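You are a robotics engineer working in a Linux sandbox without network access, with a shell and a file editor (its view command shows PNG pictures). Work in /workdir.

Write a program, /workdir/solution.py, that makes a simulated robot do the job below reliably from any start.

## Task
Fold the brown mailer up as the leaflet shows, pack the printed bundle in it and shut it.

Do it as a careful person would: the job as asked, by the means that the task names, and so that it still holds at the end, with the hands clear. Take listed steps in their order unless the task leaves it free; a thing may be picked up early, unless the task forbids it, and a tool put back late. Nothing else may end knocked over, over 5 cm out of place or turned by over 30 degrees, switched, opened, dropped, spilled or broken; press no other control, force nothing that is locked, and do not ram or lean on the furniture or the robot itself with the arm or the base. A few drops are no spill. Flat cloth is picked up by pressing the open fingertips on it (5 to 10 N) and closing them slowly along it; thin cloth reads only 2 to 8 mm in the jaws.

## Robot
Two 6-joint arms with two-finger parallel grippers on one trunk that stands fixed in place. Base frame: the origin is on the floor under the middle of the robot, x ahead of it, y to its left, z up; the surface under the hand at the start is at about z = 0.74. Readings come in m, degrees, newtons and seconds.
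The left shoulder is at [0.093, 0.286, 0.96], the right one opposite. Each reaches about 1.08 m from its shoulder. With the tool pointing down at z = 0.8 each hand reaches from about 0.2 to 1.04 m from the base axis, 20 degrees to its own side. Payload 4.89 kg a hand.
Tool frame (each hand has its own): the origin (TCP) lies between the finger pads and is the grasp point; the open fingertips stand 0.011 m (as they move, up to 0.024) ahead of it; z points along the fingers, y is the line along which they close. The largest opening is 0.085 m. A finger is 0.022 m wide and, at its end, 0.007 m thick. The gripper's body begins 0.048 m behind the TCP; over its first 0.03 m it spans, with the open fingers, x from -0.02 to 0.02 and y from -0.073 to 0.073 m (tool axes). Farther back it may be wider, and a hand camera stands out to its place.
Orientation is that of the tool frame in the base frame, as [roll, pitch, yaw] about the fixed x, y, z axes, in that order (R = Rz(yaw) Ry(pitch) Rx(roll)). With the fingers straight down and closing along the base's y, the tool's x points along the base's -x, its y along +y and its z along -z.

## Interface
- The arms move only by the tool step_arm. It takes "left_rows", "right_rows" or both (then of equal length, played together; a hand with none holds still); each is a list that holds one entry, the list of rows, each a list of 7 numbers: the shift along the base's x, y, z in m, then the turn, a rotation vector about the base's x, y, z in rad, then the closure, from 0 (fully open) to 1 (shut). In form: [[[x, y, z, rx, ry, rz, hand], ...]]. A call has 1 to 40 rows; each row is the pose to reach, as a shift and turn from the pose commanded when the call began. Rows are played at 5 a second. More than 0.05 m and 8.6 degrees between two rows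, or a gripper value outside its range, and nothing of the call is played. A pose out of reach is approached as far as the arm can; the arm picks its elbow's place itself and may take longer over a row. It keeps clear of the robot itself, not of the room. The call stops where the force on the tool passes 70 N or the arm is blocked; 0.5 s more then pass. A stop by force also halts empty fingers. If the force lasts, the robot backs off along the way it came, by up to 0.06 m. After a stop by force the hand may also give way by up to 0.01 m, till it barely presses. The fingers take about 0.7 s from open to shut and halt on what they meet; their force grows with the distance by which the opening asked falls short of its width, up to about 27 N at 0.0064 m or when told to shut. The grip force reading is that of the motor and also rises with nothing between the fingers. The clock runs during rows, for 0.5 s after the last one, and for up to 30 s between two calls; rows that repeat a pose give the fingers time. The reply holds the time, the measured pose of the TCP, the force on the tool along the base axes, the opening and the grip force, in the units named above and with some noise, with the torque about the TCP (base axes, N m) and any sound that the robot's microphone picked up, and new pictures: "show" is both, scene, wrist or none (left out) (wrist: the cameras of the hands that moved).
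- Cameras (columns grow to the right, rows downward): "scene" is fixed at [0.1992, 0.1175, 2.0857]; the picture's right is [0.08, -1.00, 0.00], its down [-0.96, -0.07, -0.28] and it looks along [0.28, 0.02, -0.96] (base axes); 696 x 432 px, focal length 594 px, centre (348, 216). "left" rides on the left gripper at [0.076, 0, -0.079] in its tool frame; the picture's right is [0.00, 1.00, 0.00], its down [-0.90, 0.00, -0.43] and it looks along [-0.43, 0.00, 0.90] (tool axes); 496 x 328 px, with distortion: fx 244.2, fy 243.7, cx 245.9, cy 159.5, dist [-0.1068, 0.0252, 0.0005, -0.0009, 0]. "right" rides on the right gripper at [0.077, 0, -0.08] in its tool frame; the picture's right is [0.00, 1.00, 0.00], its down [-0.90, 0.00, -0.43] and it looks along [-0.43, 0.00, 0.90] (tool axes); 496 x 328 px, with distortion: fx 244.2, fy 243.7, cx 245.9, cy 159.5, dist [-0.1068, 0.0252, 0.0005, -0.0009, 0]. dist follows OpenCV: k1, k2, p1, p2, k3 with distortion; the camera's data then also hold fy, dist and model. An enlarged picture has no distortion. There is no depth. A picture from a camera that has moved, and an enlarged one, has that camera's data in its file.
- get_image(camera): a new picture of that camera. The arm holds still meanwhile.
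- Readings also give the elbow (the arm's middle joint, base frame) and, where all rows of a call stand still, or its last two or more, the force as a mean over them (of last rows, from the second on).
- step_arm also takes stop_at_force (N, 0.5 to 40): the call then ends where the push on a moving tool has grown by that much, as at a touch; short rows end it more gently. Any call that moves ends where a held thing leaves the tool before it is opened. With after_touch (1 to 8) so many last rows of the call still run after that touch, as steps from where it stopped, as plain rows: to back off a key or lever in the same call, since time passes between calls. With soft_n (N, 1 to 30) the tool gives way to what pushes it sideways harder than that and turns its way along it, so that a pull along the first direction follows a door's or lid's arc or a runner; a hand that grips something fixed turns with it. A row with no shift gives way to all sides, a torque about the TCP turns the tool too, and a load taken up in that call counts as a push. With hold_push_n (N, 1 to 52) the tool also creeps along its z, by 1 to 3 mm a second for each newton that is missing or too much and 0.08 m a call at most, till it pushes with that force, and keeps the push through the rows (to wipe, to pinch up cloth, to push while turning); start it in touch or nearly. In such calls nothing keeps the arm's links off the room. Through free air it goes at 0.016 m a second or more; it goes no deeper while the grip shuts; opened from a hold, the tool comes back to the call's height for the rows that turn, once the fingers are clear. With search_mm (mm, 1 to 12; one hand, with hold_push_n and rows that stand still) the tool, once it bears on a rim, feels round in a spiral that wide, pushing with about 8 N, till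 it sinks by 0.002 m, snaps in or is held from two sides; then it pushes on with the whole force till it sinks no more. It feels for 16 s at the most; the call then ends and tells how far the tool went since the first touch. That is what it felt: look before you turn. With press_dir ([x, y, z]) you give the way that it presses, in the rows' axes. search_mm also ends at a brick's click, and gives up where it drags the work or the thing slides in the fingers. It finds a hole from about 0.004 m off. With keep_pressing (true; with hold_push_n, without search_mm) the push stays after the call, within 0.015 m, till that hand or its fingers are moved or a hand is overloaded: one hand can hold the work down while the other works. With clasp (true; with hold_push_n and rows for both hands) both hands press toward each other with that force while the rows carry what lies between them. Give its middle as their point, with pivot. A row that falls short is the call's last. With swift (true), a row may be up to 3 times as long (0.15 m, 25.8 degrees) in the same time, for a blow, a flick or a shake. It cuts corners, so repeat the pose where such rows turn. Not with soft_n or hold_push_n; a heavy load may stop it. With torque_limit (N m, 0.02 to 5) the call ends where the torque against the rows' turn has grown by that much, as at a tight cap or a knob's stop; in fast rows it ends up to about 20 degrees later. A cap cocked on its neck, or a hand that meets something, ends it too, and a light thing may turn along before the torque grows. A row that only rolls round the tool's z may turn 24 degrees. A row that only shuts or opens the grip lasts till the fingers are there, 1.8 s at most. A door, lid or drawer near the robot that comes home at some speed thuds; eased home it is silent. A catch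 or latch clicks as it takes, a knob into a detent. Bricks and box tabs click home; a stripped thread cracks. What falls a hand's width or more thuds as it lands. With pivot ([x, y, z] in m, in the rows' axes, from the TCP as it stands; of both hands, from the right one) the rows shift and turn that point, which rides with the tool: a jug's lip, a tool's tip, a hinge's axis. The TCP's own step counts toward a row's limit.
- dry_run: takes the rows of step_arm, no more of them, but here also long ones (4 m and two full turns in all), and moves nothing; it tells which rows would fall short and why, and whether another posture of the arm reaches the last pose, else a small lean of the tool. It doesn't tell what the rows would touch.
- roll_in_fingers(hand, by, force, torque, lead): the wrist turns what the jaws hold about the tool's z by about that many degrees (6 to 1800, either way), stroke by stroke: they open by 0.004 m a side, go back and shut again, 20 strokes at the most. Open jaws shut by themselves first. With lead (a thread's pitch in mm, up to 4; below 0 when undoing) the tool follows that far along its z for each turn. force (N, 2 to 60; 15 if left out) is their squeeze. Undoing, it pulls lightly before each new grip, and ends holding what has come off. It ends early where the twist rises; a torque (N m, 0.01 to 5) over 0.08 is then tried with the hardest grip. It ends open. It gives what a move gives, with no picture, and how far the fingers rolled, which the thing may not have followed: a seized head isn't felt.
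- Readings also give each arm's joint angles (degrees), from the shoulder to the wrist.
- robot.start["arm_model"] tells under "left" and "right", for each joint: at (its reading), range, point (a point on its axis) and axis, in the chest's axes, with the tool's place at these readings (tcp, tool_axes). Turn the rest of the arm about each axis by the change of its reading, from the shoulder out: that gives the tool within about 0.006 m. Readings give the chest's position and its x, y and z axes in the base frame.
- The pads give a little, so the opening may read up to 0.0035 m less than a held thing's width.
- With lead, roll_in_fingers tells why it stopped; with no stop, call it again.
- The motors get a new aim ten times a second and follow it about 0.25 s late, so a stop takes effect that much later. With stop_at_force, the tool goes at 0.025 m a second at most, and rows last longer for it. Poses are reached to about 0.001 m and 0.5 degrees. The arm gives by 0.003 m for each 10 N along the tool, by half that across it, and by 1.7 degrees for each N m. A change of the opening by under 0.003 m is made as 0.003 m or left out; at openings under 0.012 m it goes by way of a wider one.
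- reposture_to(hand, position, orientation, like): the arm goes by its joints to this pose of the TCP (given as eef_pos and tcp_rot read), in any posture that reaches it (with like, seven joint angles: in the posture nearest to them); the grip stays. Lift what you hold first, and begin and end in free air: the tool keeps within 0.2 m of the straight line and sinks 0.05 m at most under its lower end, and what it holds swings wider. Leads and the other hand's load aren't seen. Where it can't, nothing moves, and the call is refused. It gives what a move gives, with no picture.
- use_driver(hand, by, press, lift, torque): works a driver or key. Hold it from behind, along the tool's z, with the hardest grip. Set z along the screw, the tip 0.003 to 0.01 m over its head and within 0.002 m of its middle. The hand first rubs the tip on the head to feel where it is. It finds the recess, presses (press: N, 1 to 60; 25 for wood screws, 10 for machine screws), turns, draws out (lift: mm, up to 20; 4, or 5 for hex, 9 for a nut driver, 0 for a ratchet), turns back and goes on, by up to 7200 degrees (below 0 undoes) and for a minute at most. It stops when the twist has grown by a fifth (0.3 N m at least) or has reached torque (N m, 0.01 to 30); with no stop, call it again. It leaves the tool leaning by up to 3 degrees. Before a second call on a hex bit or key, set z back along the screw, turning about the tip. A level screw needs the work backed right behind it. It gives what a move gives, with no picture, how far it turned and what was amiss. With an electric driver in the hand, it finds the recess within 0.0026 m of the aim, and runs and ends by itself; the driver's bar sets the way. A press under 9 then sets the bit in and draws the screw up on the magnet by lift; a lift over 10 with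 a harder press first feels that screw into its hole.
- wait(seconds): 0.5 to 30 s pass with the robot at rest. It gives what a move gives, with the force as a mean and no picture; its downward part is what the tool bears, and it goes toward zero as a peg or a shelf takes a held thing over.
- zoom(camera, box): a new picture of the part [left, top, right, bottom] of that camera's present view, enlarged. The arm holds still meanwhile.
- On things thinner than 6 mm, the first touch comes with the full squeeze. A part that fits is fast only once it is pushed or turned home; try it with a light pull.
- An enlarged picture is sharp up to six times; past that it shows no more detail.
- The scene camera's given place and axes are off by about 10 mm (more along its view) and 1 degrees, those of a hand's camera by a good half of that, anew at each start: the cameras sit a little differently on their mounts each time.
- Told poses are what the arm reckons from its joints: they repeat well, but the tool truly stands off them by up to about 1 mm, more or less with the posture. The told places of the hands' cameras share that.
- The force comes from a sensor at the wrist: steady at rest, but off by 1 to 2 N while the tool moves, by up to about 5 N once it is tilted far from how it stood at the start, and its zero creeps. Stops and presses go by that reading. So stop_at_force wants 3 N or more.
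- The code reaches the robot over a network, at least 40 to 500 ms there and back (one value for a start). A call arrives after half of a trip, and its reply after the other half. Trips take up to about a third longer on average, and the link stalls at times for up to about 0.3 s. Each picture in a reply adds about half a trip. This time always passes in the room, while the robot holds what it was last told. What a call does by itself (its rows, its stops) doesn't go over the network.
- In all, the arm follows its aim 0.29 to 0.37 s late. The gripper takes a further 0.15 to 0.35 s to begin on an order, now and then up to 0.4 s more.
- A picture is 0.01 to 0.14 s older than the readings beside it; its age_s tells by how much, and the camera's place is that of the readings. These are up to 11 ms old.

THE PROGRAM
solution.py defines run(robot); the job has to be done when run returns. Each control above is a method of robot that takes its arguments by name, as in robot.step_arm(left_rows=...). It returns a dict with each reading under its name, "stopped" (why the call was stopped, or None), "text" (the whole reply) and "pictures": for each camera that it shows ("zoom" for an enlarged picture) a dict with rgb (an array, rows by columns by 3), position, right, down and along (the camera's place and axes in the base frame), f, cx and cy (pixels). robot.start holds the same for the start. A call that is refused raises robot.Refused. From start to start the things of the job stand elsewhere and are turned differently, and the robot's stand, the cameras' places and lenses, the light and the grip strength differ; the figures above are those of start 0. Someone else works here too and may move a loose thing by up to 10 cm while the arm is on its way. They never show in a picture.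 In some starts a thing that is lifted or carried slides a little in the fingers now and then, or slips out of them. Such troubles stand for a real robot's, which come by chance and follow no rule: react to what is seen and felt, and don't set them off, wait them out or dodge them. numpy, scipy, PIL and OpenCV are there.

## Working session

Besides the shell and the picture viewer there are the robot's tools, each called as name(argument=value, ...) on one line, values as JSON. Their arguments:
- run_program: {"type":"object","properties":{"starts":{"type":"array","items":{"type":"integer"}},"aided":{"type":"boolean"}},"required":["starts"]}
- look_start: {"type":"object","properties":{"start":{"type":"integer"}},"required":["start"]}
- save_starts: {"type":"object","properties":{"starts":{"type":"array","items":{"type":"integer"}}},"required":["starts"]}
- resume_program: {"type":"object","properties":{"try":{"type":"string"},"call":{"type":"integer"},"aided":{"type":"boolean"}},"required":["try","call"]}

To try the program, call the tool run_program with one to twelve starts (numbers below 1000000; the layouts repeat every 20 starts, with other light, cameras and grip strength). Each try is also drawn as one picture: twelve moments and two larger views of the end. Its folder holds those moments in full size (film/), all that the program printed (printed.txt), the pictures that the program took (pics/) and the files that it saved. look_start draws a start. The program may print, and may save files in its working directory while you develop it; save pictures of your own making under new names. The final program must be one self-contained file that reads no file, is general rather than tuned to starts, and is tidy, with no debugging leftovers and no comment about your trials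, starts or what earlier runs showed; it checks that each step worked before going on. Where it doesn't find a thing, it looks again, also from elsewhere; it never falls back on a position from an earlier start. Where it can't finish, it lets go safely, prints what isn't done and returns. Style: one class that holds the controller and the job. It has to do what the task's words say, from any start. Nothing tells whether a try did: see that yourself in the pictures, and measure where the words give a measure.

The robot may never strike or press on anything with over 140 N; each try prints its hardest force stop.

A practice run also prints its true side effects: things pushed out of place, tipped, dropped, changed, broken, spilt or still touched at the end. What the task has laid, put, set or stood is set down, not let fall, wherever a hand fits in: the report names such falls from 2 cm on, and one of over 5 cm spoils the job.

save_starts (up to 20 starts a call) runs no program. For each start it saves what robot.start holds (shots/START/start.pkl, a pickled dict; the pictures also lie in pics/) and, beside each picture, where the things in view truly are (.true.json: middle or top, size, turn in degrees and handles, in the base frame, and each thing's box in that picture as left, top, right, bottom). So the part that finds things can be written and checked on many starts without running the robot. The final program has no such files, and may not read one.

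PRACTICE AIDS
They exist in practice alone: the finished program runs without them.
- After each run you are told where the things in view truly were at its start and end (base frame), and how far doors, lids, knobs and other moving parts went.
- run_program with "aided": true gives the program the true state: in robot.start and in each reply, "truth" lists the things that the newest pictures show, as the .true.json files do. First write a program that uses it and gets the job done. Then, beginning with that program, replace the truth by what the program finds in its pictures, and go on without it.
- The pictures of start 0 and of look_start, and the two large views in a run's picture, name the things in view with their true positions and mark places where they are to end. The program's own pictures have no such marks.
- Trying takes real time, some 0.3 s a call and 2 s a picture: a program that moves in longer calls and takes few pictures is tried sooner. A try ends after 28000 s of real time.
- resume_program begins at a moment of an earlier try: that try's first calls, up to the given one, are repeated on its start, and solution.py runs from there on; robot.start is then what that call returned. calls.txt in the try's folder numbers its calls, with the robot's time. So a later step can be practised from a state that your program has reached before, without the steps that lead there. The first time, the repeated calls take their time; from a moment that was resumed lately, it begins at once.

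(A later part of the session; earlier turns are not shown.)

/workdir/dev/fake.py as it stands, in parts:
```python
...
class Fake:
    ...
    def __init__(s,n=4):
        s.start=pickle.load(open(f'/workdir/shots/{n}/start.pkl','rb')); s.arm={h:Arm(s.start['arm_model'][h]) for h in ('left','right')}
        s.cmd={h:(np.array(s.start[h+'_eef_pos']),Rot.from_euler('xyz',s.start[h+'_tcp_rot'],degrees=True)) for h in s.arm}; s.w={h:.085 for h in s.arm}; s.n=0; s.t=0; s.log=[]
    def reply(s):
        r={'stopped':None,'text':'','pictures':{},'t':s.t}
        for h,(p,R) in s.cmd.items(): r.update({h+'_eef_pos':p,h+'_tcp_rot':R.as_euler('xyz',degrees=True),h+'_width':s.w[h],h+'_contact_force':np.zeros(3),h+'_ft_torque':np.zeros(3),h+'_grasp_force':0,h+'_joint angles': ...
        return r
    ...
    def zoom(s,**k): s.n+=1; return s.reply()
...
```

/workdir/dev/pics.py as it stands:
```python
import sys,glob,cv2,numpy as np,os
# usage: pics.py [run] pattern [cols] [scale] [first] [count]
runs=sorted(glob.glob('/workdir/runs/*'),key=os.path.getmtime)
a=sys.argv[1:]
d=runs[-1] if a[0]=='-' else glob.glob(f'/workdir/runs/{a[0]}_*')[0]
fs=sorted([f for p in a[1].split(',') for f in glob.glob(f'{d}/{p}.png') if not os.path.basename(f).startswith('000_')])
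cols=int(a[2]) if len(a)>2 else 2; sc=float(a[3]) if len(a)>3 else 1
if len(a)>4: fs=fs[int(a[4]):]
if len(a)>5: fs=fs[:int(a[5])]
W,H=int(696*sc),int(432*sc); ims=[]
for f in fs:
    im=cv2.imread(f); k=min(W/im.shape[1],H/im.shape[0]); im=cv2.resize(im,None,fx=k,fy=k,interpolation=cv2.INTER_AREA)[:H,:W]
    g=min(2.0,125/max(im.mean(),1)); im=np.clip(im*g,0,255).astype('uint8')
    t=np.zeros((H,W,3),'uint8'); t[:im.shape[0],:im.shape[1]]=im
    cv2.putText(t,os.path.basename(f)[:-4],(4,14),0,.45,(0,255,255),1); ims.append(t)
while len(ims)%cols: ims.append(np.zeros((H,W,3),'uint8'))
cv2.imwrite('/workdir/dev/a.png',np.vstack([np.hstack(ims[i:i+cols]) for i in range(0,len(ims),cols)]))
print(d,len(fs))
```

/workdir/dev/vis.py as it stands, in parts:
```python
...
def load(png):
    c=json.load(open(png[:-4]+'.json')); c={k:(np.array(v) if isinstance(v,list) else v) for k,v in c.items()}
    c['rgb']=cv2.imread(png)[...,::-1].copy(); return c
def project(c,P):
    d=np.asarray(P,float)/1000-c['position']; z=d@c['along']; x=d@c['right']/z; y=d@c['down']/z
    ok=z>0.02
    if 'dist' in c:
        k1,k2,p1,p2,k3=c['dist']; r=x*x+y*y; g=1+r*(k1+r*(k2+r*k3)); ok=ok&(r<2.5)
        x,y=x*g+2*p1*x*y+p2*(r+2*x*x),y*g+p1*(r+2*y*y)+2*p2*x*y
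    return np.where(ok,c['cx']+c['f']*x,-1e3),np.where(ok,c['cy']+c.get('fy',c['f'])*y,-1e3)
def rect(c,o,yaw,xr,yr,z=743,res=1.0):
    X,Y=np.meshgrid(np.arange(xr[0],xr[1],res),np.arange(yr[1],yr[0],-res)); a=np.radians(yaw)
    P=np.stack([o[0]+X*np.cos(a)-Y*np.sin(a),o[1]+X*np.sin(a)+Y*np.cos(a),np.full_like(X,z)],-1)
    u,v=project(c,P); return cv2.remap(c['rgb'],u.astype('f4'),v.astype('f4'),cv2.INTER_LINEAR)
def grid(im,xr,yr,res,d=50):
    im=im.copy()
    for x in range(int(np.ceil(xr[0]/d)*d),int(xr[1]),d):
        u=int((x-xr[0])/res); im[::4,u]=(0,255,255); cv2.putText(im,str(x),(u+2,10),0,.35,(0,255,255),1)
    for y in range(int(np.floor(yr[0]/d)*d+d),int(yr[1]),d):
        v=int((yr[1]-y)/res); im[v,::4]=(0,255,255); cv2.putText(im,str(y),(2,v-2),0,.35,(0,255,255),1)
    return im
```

```bash
cd /workdir && python3 dev/pics.py 043 'pics/*' 2 0.8 0 2
```

```text
/workdir/runs/043_start4 2
```

View /workdir/dev/a.png

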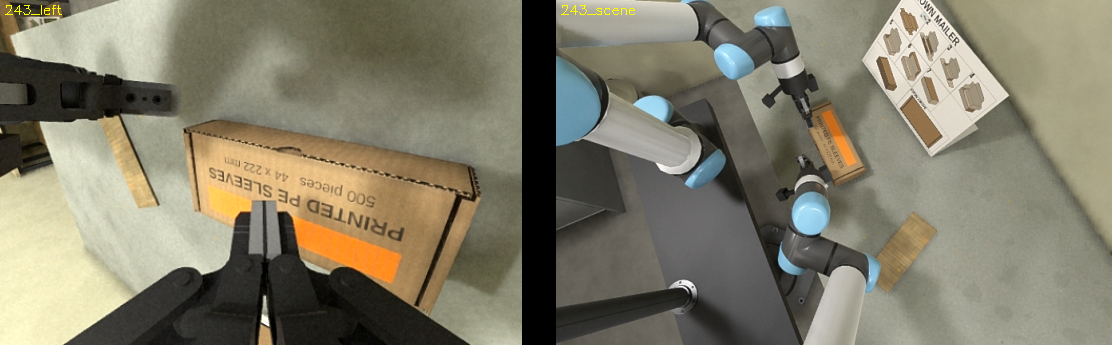

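```bash
cd /workdir && cat dev/vis.py && python3 - <<'EOF'
import cv2,numpy as np,pickle,json,glob
ims=[]
for n in range(20):
    im=cv2.imread(f'shots/{n}/pics/000_scene.png'); im=cv2.resize(im,(348,216),interpolation=cv2.INTER_AREA); cv2.putText(im,str(n),(3,14),0,.5,(0,255,255),1); ims.append(im)
cv2.imwrite('dev/a.png',np.vstack([np.hstack(ims[i:i+5]) for i in range(0,20,5)]))
s=pickle.load(open('shots/4/start.pkl','rb')); print(s.keys()); print({k:(v if k!='rgb' else v.shape) for k,v in s['pictures']['left'].items()})
t=json.load(open('shots/4/pics/000_scene.true.json')); t=t['things'] if isinstance(t,dict) else t
for x in t: print({k:v for k,v in x.items() if k not in('box',)})
EOF
```

```text
import numpy as np, cv2, json, glob
def load(png):
    c=json.load(open(png[:-4]+'.json')); c={k:(np.array(v) if isinstance(v,list) else v) for k,v in c.items()}
    c['rgb']=cv2.imread(png)[...,::-1].copy(); return c
def project(c,P):
    d=np.asarray(P,float)/1000-c['position']; z=d@c['along']; x=d@c['right']/z; y=d@c['down']/z
    ok=z>0.02
    if 'dist' in c:
        k1,k2,p1,p2,k3=c['dist']; r=x*x+y*y; g=1+r*(k1+r*(k2+r*k3)); ok=ok&(r<2.5)
        x,y=x*g+2*p1*x*y+p2*(r+2*x*x),y*g+p1*(r+2*y*y)+2*p2*x*y
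    return np.where(ok,c['cx']+c['f']*x,-1e3),np.where(ok,c['cy']+c.get('fy',c['f'])*y,-1e3)
def rect(c,o,yaw,xr,yr,z=743,res=1.0):
    X,Y=np.meshgrid(np.arange(xr[0],xr[1],res),np.arange(yr[1],yr[0],-res)); a=np.radians(yaw)
    P=np.stack([o[0]+X*np.cos(a)-Y*np.sin(a),o[1]+X*np.sin(a)+Y*np.cos(a),np.full_like(X,z)],-1)
    u,v=project(c,P); return cv2.remap(c['rgb'],u.astype('f4'),v.astype('f4'),cv2.INTER_LINEAR)
def grid(im,xr,yr,res,d=50):
    im=im.copy()
    for x in range(int(np.ceil(xr[0]/d)*d),int(xr[1]),d):
        u=int((x-xr[0])/res); im[::4,u]=(0,255,255); cv2.putText(im,str(x),(u+2,10),0,.35,(0,255,255),1)
    for y in range(int(np.floor(yr[0]/d)*d+d),int(yr[1]),d):
        v=int((yr[1]-y)/res); im[v,::4]=(0,255,255); cv2.putText(im,str(y),(2,v-2),0,.35,(0,255,255),1)
    return im
dict_keys(['stopped', 'text', 't', 'left_eef_pos', 'left_tcp_rot', 'left_contact_force', 'left_ft_torque', 'left_width', 'left_grasp_force', 'left_joint angles', 'left_elbow', 'right_eef_pos', 'right_tcp_rot', 'right_contact_force', 'right_ft_torque', 'right_width', 'right_grasp_force', 'right_joint angles', 'right_elbow', 'chest position', 'chest axes', 'pictures', 'arm_model'])
{'position': array([0.4913, 0.3247, 1.1112]), 'right': array([-2.e-04,  1.e+00,  2.e-04]), 'down': array([9.024e-01, 1.000e-04, 4.309e-01]), 'along': array([ 4.309e-01,  4.000e-04, -9.024e-01]), 'f': 244.2, 'cx': 245.9, 'cy': 159.5, 'fy': 243.7, 'dist': array([-0.1068,  0.0252,  0.0005, -0.0009,  0.    ]), 'model': 'radial', 'age_s': 0.025, 'rgb': (328, 496, 3)}
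{'name': 'brown mailer', 'centre': [0.452, 0.171, 0.741], 'size': [0.254, 0.103, 0.003], 'yaw': -97.0, 'tilt': 0, 'foot_top_z': [0.74, 0.743]}
{'name': 'printed bundle', 'centre': [0.529, -0.143, 0.766], 'size': [0.222, 0.044, 0.04], 'yaw': -156.0, 'tilt': 0, 'foot_top_z': [0.746, 0.786]}
{'name': 'brown mailer inside', 'top': [0.456, 0.17, 0.743], 'size': [0.21, 0.076], 'yaw': -97.0}
{'name': 'bundle board', 'centre': [0.529, -0.143, 0.743], 'size': [0.09, 0.24, 0.006], 'yaw': 114.0, 'tilt': 0, 'foot_top_z': [0.74, 0.746]}
{'name': 'brown mailer right lid wing', 'centre': [0.589, 0.017, 0.741], 'handles': [[0.597, -0.001, 0.741]], 'moves': 'turns', 'axis': [-0.99, 0.13, 0.0], 'pivot': [0.589, 0.036, 0.741], 'now': 0.0, 'shut_open': [90.0, 0.0]}
{'name': 'brown mailer right back ear', 'centre': [0.51, 0.016, 0.741], 'handles': [[0.504, 0.0, 0.741]], 'moves': 'turns', 'axis': [-0.99, 0.13, 0.0], 'pivot': [0.515, 0.038, 0.741], 'now': 0.0, 'shut_open': [90.0, 0.0]}
{'name': 'brown mailer right inner wall', 'centre': [0.425, -0.04, 0.741], 'handles': [[0.423, -0.058, 0.741]], 'moves': 'turns', 'axis': [-0.99, 0.13, 0.0], 'pivot': [0.428, -0.015, 0.741], 'now': 0.0, 'shut_open': [90.0, 0.0]}
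{'name': 'brown mailer right wall top', 'centre': [0.429, -0.012, 0.741], 'moves': 'turns', 'axis': [-0.99, 0.13, 0.0], 'pivot': [0.429, -0.008, 0.741], 'now': 0.0, 'shut_open': [90.0, 0.0]}
{'name': 'brown mailer right outer wall', 'centre': [0.433, 0.018, 0.741], 'moves': 'turns', 'axis': [-0.99, 0.13, 0.0], 'pivot': [0.436, 0.045, 0.741], 'now': -0.0, 'shut_open': [90.0, 0.0]}
{'name': 'brown mailer left back ear', 'centre': [0.547, 0.306, 0.741], 'handles': [[0.545, 0.324, 0.741]], 'moves': 'turns', 'axis': [0.99, -0.13, 0.0], 'pivot': [0.546, 0.284, 0.741], 'now': 0.0, 'shut_open': [90.0, 0.0]}
{'name': 'brown mailer left lid wing', 'centre': [0.623, 0.285, 0.741], 'handles': [[0.636, 0.3, 0.741]], 'moves': 'turns', 'axis': [0.99, -0.13, 0.0], 'pivot': [0.619, 0.266, 0.741], 'now': 0.0, 'shut_open': [90.0, 0.0]}
{'name': 'brown mailer left outer wall', 'centre': [0.472, 0.324, 0.741], 'moves': 'turns', 'axis': [0.99, -0.13, 0.0], 'pivot': [0.468, 0.297, 0.741], 'now': -0.0, 'shut_open': [90.0, 0.0]}
{'name': 'brown mailer left wall top', 'centre': [0.476, 0.353, 0.741], 'moves': 'turns', 'axis': [0.99, -0.13, 0.0], 'pivot': [0.475, 0.35, 0.741], 'now': 0.0, 'shut_open': [90.0, 0.0]}
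{'name': 'brown mailer left inner wall', 'centre': [0.479, 0.382, 0.741], 'handles': [[0.482, 0.4, 0.741]], 'moves': 'turns', 'axis': [0.99, -0.13, 0.0], 'pivot': [0.476, 0.356, 0.741], 'now': 0.0, 'shut_open': [90.0, 0.0]}
{'name': 'brown mailer right front ear', 'centre': [0.358, 0.036, 0.741], 'handles': [[0.359, 0.018, 0.741]], 'moves': 'turns', 'axis': [-0.99, 0.13, 0.0], 'pivot': [0.358, 0.058, 0.741], 'now': -0.0, 'shut_open': [90.0, 0.0]}
{'name': 'mailer leaflet', 'centre': [0.826, 0.299, 0.873], 'size': [0.42, 0.193, 0.265], 'yaw': -84.0, 'tilt': 0, 'foot_top_z': [0.74, 1.005]}
```

View /workdir/dev/a.png

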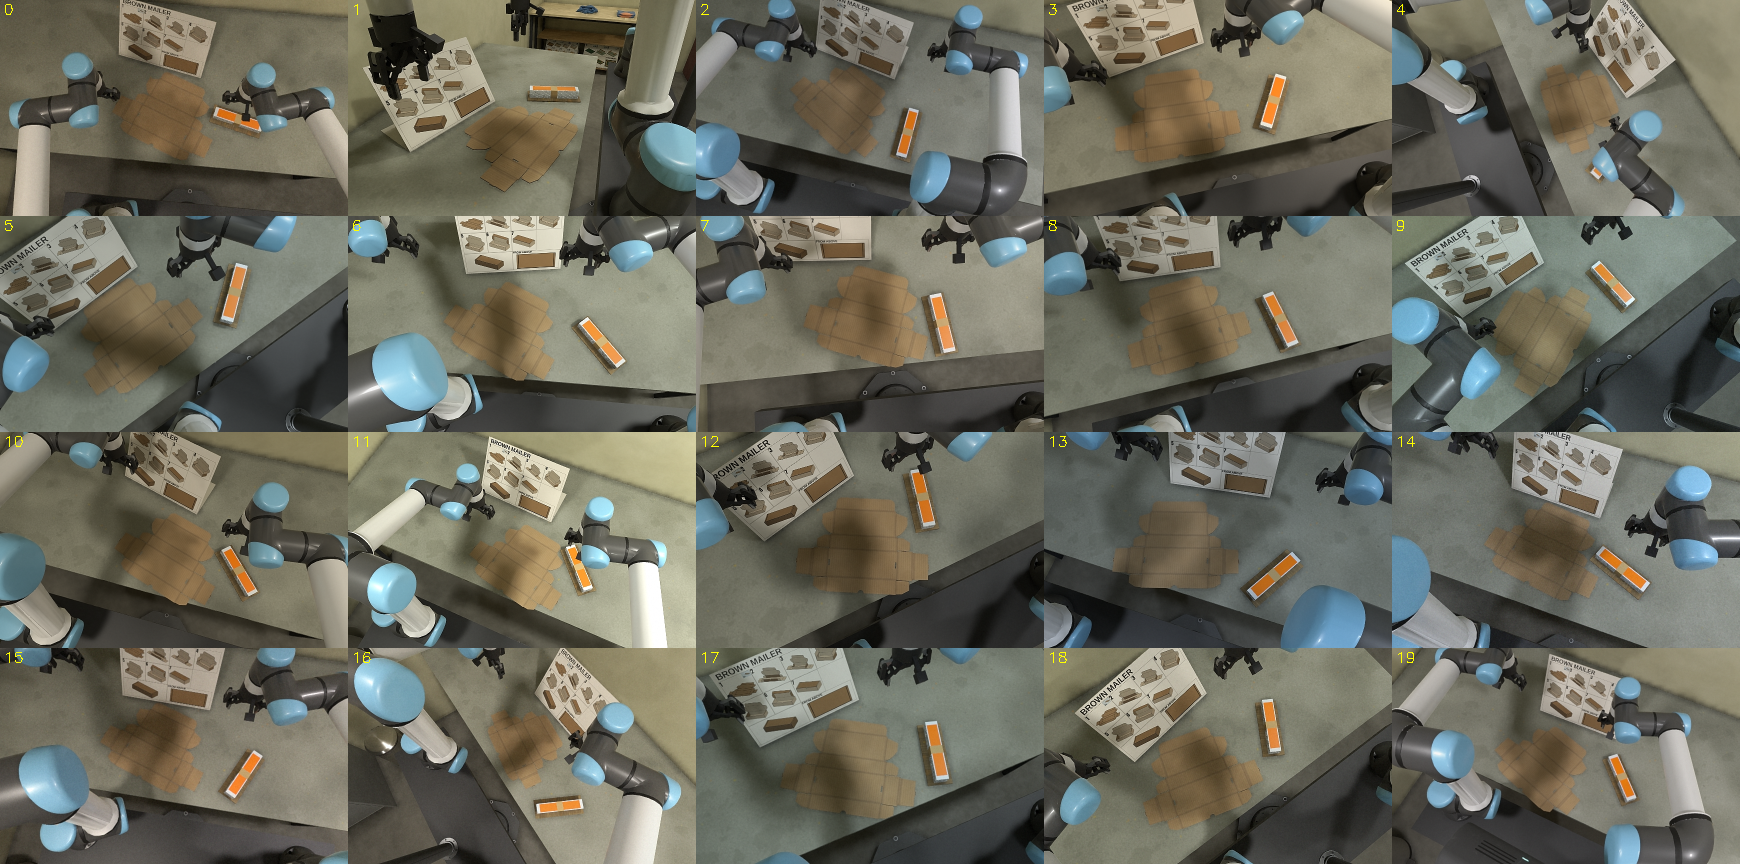

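```bash
cd /workdir && cat > dev/t.py <<'EOF'
import sys; sys.path.insert(0,'dev')
from vis import *
import pickle
ims=[]
for n in range(20):
    c=load(f'shots/{n}/pics/000_scene.png'); T={}
    for f in glob.glob(f'shots/{n}/pics/*.true.json'):
        t=json.load(open(f)); t=t['things'] if isinstance(t,dict) else t
        T.update({x['name']:x for x in t})
    xr,yr,res=(-620,480),(100,1000),3.2
    im=rect(c,(0,0),-90,xr,yr,740,res); im=np.clip(im*1.5,0,255).astype('uint8'); im=grid(im,xr,yr,res,200)
    px=lambda p:(int((-p[1]-xr[0])/res),int((yr[1]-p[0])/res))
    o=''
    for k in ('mailer leaflet','bundle board','brown mailer'):
        if k not in T: continue
        x=T[k]; a=np.radians(x['yaw']); R=np.array([[np.cos(a),-np.sin(a)],[np.sin(a),np.cos(a)]]); C=np.array(x['centre'][:2])*1000
        P=[C+R@(np.array(x['size'][:2])*500*q) for q in ((1,1),(1,-1),(-1,-1),(-1,1))]
        cv2.polylines(im,[np.array([px(p) for p in P])],True,(255,0,255),1); o+=f" {k[-6:]} {C.round().astype(int)} {x['yaw']:.0f} z{x['foot_top_z'][0]} {x['size']}" if n==0 else f" | {C.round().astype(int)} {x['yaw']:.0f}"
    s=pickle.load(open(f'shots/{n}/start.pkl','rb'))
    print(n,o,'cam',(c['position']*1000).round(),'L',(np.array(s['left_eef_pos'])*1000).round(),'R',(np.array(s['right_eef_pos'])*1000).round(),T['brown mailer']['foot_top_z'][0],T['brown mailer']['size'][:2]==[.254,.103])
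    cv2.putText(im,str(n),(3,30),0,.6,(255,255,0),1); ims.append(im[...,::-1])
cv2.imwrite('dev/a.png',np.vstack([np.hstack(ims[i:i+5]) for i in range(0,20,5)]))
EOF
python3 dev/t.py
```

```text
0   board [ 544 -158] -14 z0.74 [0.09, 0.24, 0.006] mailer [491 186] -111 z0.74 [0.254, 0.103, 0.003] cam [ 199.  118. 2086.] L [ 503.  392. 1076.] R [ 548. -115. 1014.] 0.74 True
1  | [ 390 -163] -73 | [385 170] -106 cam [ 231.  822. 1310.] L [ 600.  453. 1065.] R [ 546. -129. 1022.] 0.74 True
2  | [826  74] -100 | [ 447 -225] 86 | [455 121] -119 cam [ 106. -120. 2031.] L [609. 272. 994.] R [ 682. -288. 1033.] 0.74 True
3  | [ 434 -157] -121 | [404 228] -93 cam [ 148.  144. 1729.] L [ 491.  422. 1075.] R [ 560.  -13. 1018.] 0.74 True
4  | [826 299] -84 | [ 529 -143] 114 | [452 171] -97 cam [ 349.  -86. 1742.] L [ 569.  324. 1032.] R [554. -86. 973.] 0.74 True
5  | [773 340] -86 | [ 389 -105] -142 | [424 274] -88 cam [ 254.  255. 1763.] L [ 533.  488. 1076.] R [ 472.   44. 1078.] 0.74 True
6  | [787 200] -82 | [ 389 -190] 131 | [371 221] -115 cam [ 122.   99. 1758.] L [ 555.  531. 1045.] R [ 558.  -47. 1059.] 0.74 True
7  | [812 290] -95 | [ 413 -149] 96 | [412 140] -111 cam [ 281.  142. 1779.] L [599. 405. 980.] R [ 614. -120. 1007.] 0.74 True
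8  | [767 193] -94 | [383 177] -86 cam [ 160.  143. 1709.] L [ 547.  372. 1063.] R [ 555.  -73. 1067.] 0.74 True
9  | [ 449 -151] -87 | [417 185] -66 cam [ 279.  221. 1724.] L [ 489.  373. 1072.] R [ 547. -120. 1054.] 0.74 True
10  | [836 121] -107 | [ 458 -286] 131 | [398  33] -107 cam [ 204.  -83. 1789.] L [ 679.  268. 1003.] R [ 512. -228. 1014.] 0.74 True
11  | [878 231] -95 | [ 577 -177] -49 | [441  93] -102 cam [  70. -126. 2077.] L [566. 302. 975.] R [ 538. -156. 1079.] 0.74 True
12  | [736 259] -77 | [ 488 -154] 75 | [365 148] -118 cam [ 240.  176. 1715.] L [ 586.  395. 1052.] R [553. -87. 987.] 0.74 True
13  | [815  44] -82 | [ 429 -266] -123 | [382 100] -73 cam [ 183. -138. 1746.] L [ 626.  259. 1017.] R [ 694. -359.  981.] 0.74 True
14  | [816 249] -93 | [514 -95] -23 | [453 221] -98 cam [ 203.   23. 1717.] L [ 650.  470. 1062.] R [ 549. -110. 1012.] 0.74 True
15  | [ 387 -189] 63 | [403 218] -109 cam [ 150.   84. 1771.] L [ 602.  527. 1051.] R [ 552.  -93. 1038.] 0.74 True
16  | [ 437 -132] -118 | [432 260] -99 cam [ 259.  -76. 1721.] L [529. 565. 976.] R [ 560.  -13. 1048.] 0.74 True
17  | [814 206] -83 | [ 426 -189] -106 | [437 148] -120 cam [ 177.  174. 1724.] L [ 633.  402. 1045.] R [ 594.  -99. 1043.] 0.74 True
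18  | [781 188] -80 | [ 440 -156] 60 | [387 219] -105 cam [ 273.  207. 1742.] L [ 576.  459. 1013.] R [ 610.  -85. 1036.] 0.74 True
19  | [758 137] -88 | [ 485 -169] -46 | [337 202] -106 cam [ 2.000e+00 -1.230e+02  2.049e+03] L [ 577.  413. 1021.] R [ 557.  -64. 1031.] 0.74 True
```

View /workdir/dev/a.png

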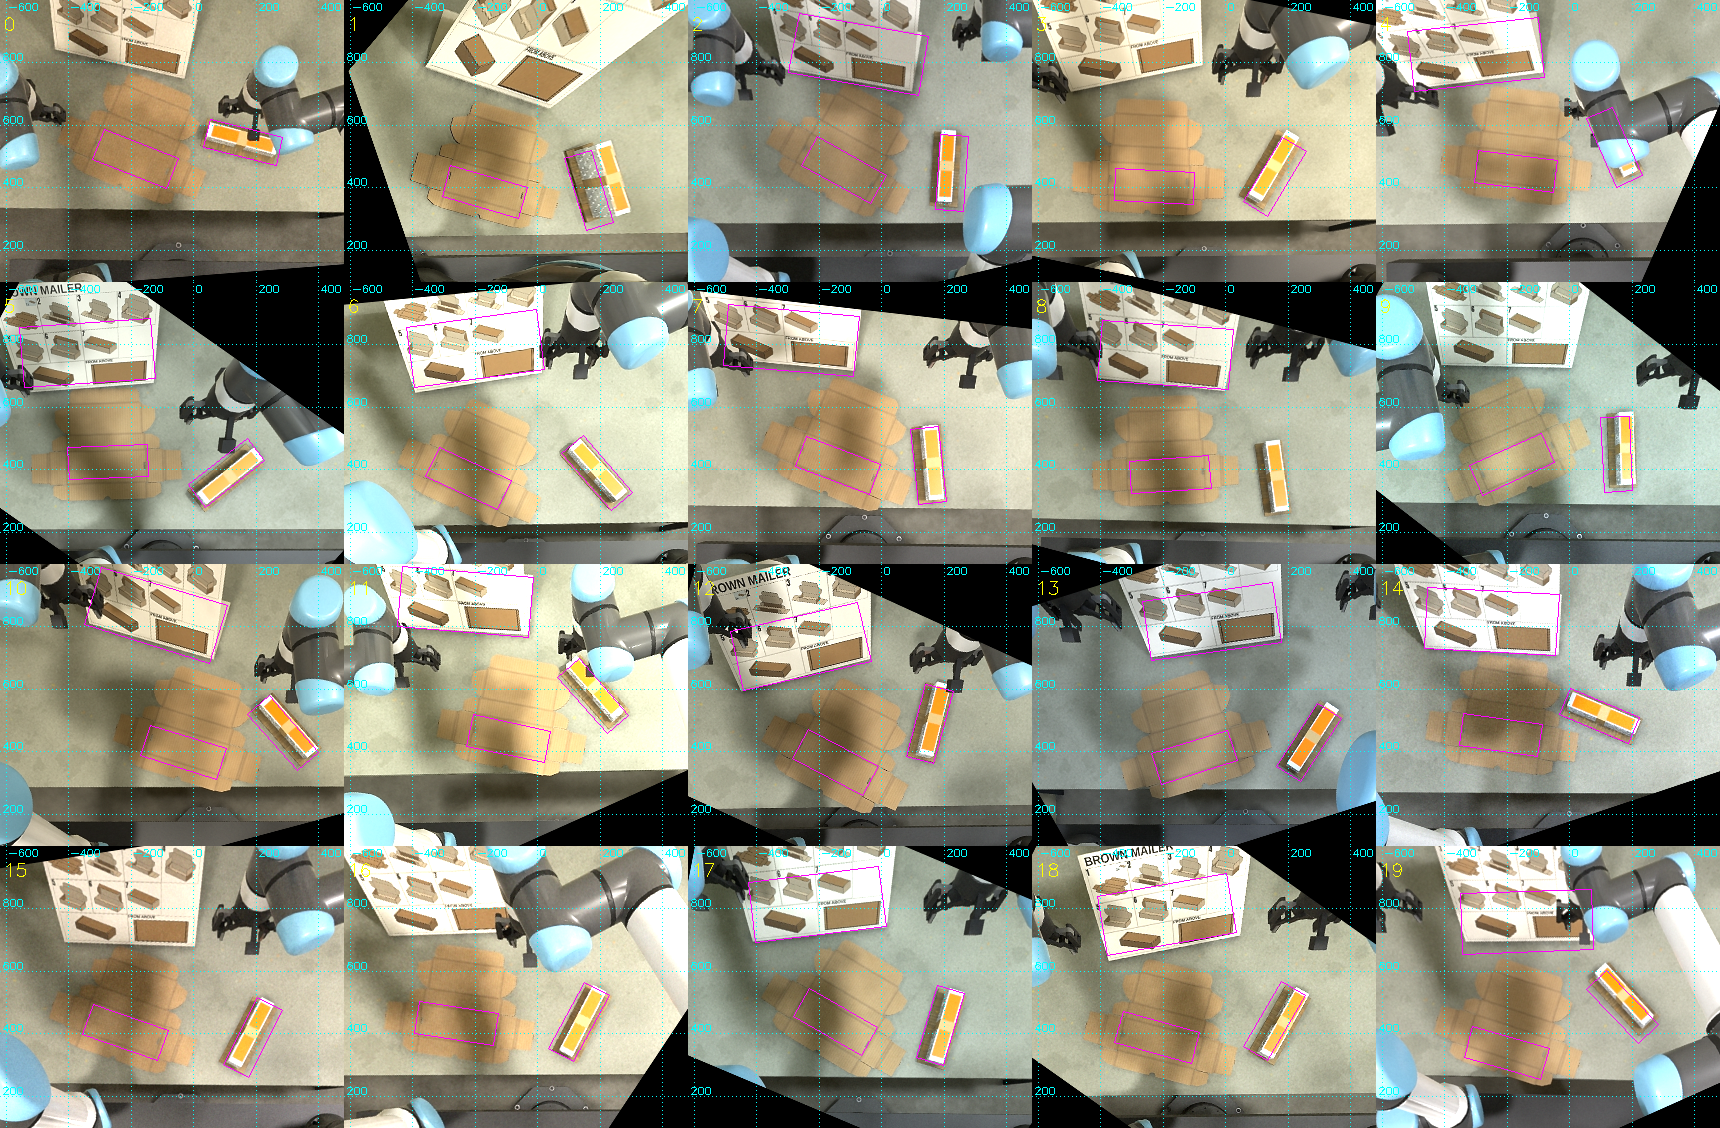

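```bash
cd /workdir && cat dev/geom.py | head -50; ls runs/002_start0/pics runs/003_start4/pics | head -50; df -h . | tail -1; python3 -c "
import pickle,numpy as np
s=pickle.load(open('shots/4/start.pkl','rb')); print(s['arm_model']['left'])"
```

```text
import json, numpy as np, collections, pickle
acc=collections.defaultdict(lambda: collections.defaultdict(list))
for s in range(20):
    T=json.load(open(f'shots/{s}/pics/000_scene.true.json'))['things']
    D={t['name']:t for t in T}
    m=D['brown mailer']; c=np.array(m['centre'])
    a=np.array(D['brown mailer left inner wall']['centre']) if 'brown mailer left inner wall' in D else None
    if a is None or 'brown mailer right inner wall' not in D: continue
    b=np.array(D['brown mailer right inner wall']['centre'])
    yaw=np.arctan2(*(b-a)[[1,0]])
    R=np.array([[np.cos(yaw),-np.sin(yaw),0],[np.sin(yaw),np.cos(yaw),0],[0,0,1]])
    c=(a+b+c)/3
    for t in T:
        if 'mailer' in t['name'] and 'leaflet' not in t['name']:
            for k in ('centre','pivot','top'):
                if k in t: acc[t['name']][k].append(R.T@(np.array(t[k])-c))
            if 'handles' in t: acc[t['name']]['h'].append(R.T@(np.array(t['handles'][0])-c))
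            if 'axis' in t: acc[t['name']]['axis'].append(R.T@np.array(t['axis'])/1000)
    l=D.get('mailer leaflet')
    st=pickle.load(open(f'shots/{s}/start.pkl','rb'))
    print(s,round(np.degrees(yaw),1),c.round(3),l and ({k:v for k,v in l.items() if k not in('name','box')}, (R.T@(np.array(l['centre'])-c)).round(3)), st['left_eef_pos'],st['right_eef_pos'],st['chest position'],st['pictures']['scene']['position'])
for n in sorted(acc):
    print(n.ljust(32),{k:(np.mean(v,0)*1000).round(1).tolist() for k,v in acc[n].items()},len(acc[n]['centre']))
runs/002_start0/pics:
000_left.json
000_left.png
000_right.json
000_right.png
000_scene.json
000_scene.png
001_zoom.json
001_zoom.png
002_zoom.json
002_zoom.png
003_zoom.json
003_zoom.png
004_zoom.json
004_zoom.png
005_zoom.json
005_zoom.png
006_zoom.json
006_zoom.png
007_zoom.json
007_zoom.png

runs/003_start4/pics:
000_left.json
000_left.png
000_right.json
000_right.png
000_scene.json
000_scene.png
035_left.json
035_left.png
035_right.json
035_right.png
035_scene.json
035_scene.png
036_zoom.json
036_zoom.png
/dev/vda        252G  1.7G   80G   2% /
{'at': [-4.37, 3.25, 0.0, 103.04, 106.25, 89.99, -4.38], 'range': [[-170.0, 170.0], [-95.0, 112.0], [0.0, 0.0], [2.0, 164.0], [-66.0, 273.0], [-170.0, 170.0], [-175.0, 175.0]], 'point': [[0.06, 0.42, 0.0], [0.0705, 0.2824, 0.0], [0.0705, 0.2824, 0.0], [0.0845, 0.4149, 0.4243], [0.4597, 0.4435, 0.3144], [0.4694, 0.3169, 0.3144], [0.569, 0.3245, 0.2143]], 'axis': [[0.0, 0.0, -1.0], [-0.0762, 0.9971, 0.0], [0.0, 0.0, 0.0], [-0.0762, 0.9971, 0.0], [0.0762, -0.9971, 0.0], [0.9971, 0.0762, -0.0006], [0.0006, 0.0002, 1.0]], 'slides': [False, False, False, False, False, False, False], 'tcp': [0.569, 0.3245, 0.0723], 'tool_axes': [[-1.0, 0.0002, 0.0006], [0.0002, 1.0, -0.0002], [-0.0006, -0.0002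, -1.0]]}
```

```bash
cd /workdir && cat > dev/t.py <<'EOF'
import sys; sys.path.insert(0,'dev')
from vis import *
def samp(c,P):
    u,v=project(c,P); ok=(u>3)&(v>3)&(u<c['rgb'].shape[1]-4)&(v<c['rgb'].shape[0]-4)
    if ok.sum()<5: return '      -          '
    im=cv2.blur(c['rgb'],(3,3)).astype(float)+4; p=im[v[ok].astype(int),u[ok].astype(int)]; p=p[p.sum(1)>90]
    if len(p)<5: return '      -          '
    return '%5.2f %5.2f %3d |'%(np.median(np.log(p[:,0]/p[:,1])),np.median(np.log(p[:,1]/p[:,2])),np.median(p[:,1]))
rng=np.random.default_rng(0)
for n in range(0,20,2):
    T={}
    for f in glob.glob(f'shots/{n}/pics/*.true.json'):
        t=json.load(open(f)); T.update({x['name']:x for x in t['things']})
    def pts(k,xr,yr,z):
        x=T[k]; a=np.radians(x['yaw']); R=np.array([[np.cos(a),-np.sin(a)],[np.sin(a),np.cos(a)]]); q=np.c_[rng.uniform(*xr,200),rng.uniform(*yr,200)]@R.T+np.array(x['centre'][:2])*1000
        return np.c_[q,np.full(200,z)]
    for cam in ('scene','left','right'):
        c=load(f'shots/{n}/pics/000_{cam}.png')
        print(n,cam[0],'card',samp(c,pts('brown mailer',(-110,110),(-90,240),743)),'table',samp(c,pts('brown mailer',(-350,-200),(120,200),740)),'label',samp(c,pts('printed bundle',(40,80),(-8,8),786)) if 'printed bundle' in T else '')
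EOF
python3 dev/t.py; python3 - <<'EOF'
import sys; sys.path.insert(0,'/workdir/dev')
from vis import *
import os; os.chdir('/workdir')
for f in sorted(glob.glob('runs/002_start0/pics/*zoom.png')):
    c=load(f); print(f,c['rgb'].shape,round(c['f']),round(c['cx']),round(c['cy']))
EOF
```

```text
0 s card  0.24  0.40  95 | table  0.05  0.22  82 | label  0.67  1.71 114 |
0 l card  0.25  0.38 102 | table  0.06  0.20  88 | label       -          
0 r card  0.19  0.37  86 | table  0.01  0.19  78 | label  0.64  2.43 102 |
2 s card  0.17  0.29  90 | table -0.01  0.10  98 | label  0.14  0.24 119 |
2 l card  0.17  0.30 104 | table -0.02  0.10 115 | label       -          
2 r card  0.17  0.32  65 | table       -           label       -          
4 s card  0.19  0.34 106 | table  0.01  0.14  95 | label -0.22 -0.09 163 |
4 l card  0.17  0.34 130 | table  0.00  0.17 112 | label       -          
4 r card  0.18  0.33 116 | table       -           label  0.44  0.60 166 |
6 s card  0.18  0.38  95 | table -0.00  0.18 104 | label  0.43  0.64 160 |
6 l card  0.15  0.36 104 | table -0.04  0.15 120 | label       -          
6 r card  0.18  0.38  99 | table -0.01  0.18 107 | label       -          
8 s card  0.17  0.35  86 | table -0.01  0.16  86 | label  0.09  0.17 122 |
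8 l card  0.18  0.37  97 | table -0.01  0.20  92 | label       -          
8 r card  0.20  0.37  92 | table       -           label  0.50  0.63 149 |
10 s card  0.22  0.40  97 | table  0.04  0.25  74 | label  0.60  0.99 123 |
10 l card  0.18  0.37 102 | table  0.00  0.22  82 | label       -          
10 r card  0.20  0.39  90 | table  0.03  0.27  66 | label  0.52  0.63 133 |
12 s card  0.19  0.36  77 | table  0.03  0.15  89 | label  0.59  1.19 118 |
12 l card  0.18  0.35  85 | table  0.02  0.13 102 | label       -          
12 r card  0.16  0.34  93 | table -0.02  0.13 108 | label  0.57  1.02 129 |
14 s card  0.16  0.30  82 | table -0.03  0.08 101 | label  0.60  1.70 120 |
14 l card  0.15  0.34  80 | table -0.04  0.10 107 | label       -          
14 r card  0.15  0.29  71 | table       -           label  0.61  2.05 117 |
16 s card  0.22  0.38  97 | table  0.04  0.23  83 | label  0.51  0.99 148 |
16 l card  0.23  0.40 107 | table  0.05  0.23  98 | label       -          
16 r card  0.28  0.45  81 | table  0.11  0.25  85 | label  0.39  0.37 170 |
18 s card  0.19  0.37  95 | table  0.00  0.19  88 | label  0.19  0.21 139 |
18 l card  0.20  0.40  91 | table  0.01  0.21  86 | label       -          
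18 r card  0.20  0.37  96 | table       -           label       -          
runs/002_start0/pics/001_zoom.png (432, 696, 3) 1602 383 583
runs/002_start0/pics/002_zoom.png (432, 696, 3) 3418 696 1244
runs/002_start0/pics/003_zoom.png (432, 696, 3) 3418 135 1129
runs/002_start0/pics/004_zoom.png (432, 696, 3) 2849 638 821
runs/002_start0/pics/005_zoom.png (432, 696, 3) 2849 206 701
runs/002_start0/pics/006_zoom.png (432, 696, 3) 1349 400 173
runs/002_start0/pics/007_zoom.png (432, 696, 3) 2564 -201 112
```

```bash
cd /workdir && cat > dev/t.py <<'EOF'
import sys; sys.path.insert(0,'dev')
from vis import *
c=load('runs/002_start0/pics/001_zoom.png')
cs=[load(f'runs/002_start0/pics/00{i}_zoom.png') for i in (1,2,3,4,5)]
xr,yr,res=(-270,270),(-130,280),0.4
out=None
for c in cs:
    im=rect(c,(491,186),-111,xr,yr,743,res)
    m=cv2.erode((im.sum(2)>0).astype('uint8'),np.ones((7,7)))>0
    out=im if out is None else np.where(m[...,None],im,out)
out=np.clip((out.astype(float)-30)*2.2,0,255).astype('uint8')
cv2.imwrite('dev/a.png',grid(out,xr,yr,res)[...,::-1])
EOF
python3 dev/t.py
```

```text
(no output)
```

View /workdir/dev/a.png

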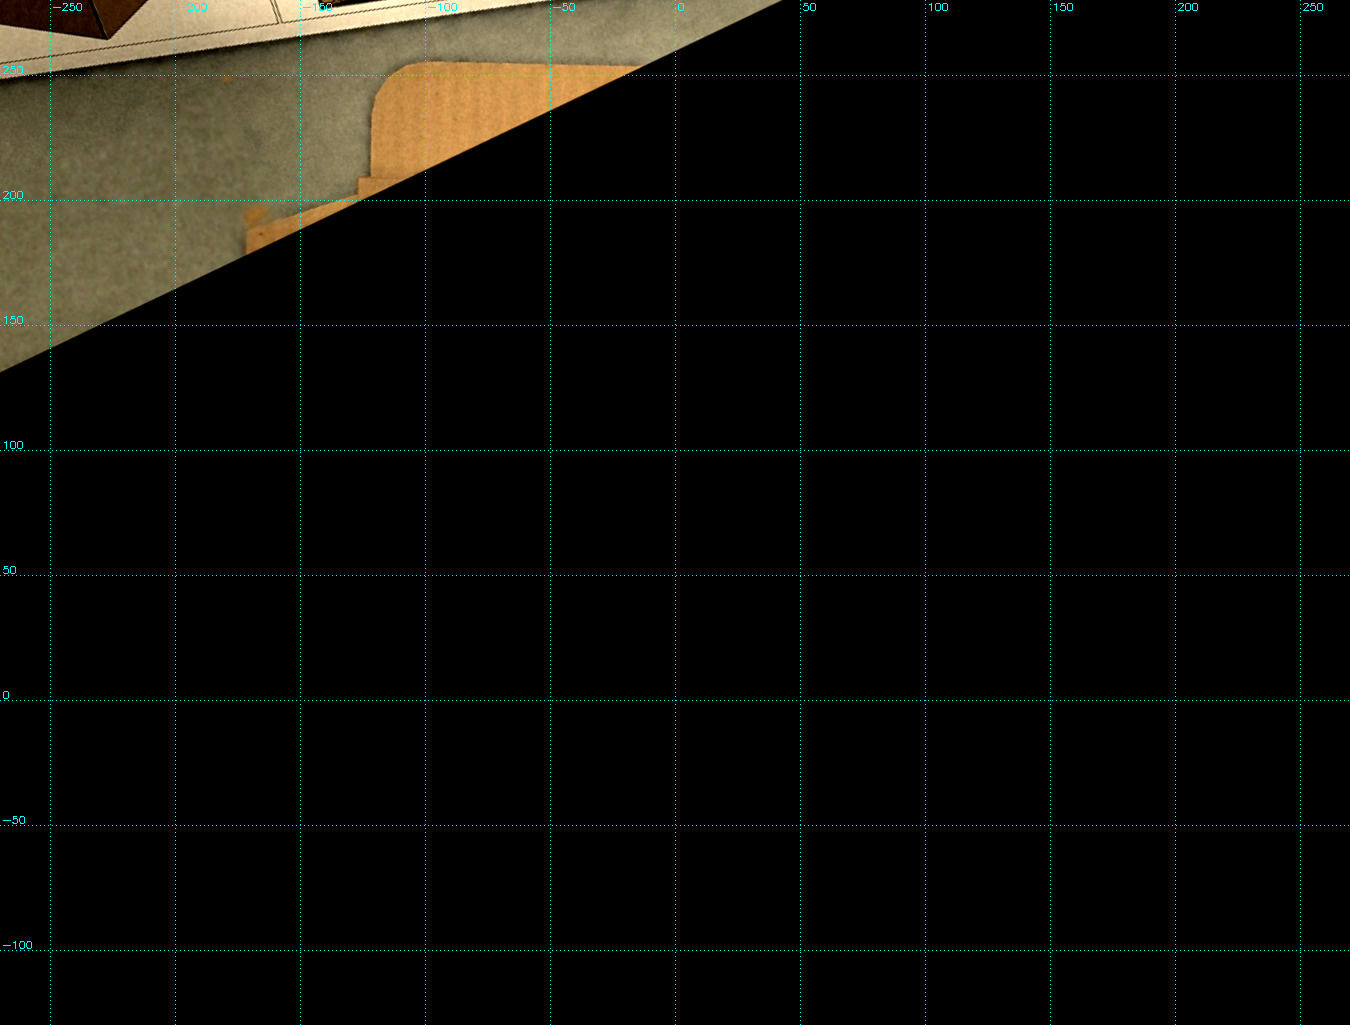

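```bash
cd /workdir && sed -i 's/for i in (1,2,3,4,5)/for i in (6,)/; s/(-130,280),0.4/(-130,280),0.5/; s/(491,186),-111/(491+4,186+5),-111.8/' dev/t.py && python3 dev/t.py
```

```text
(no output)
```

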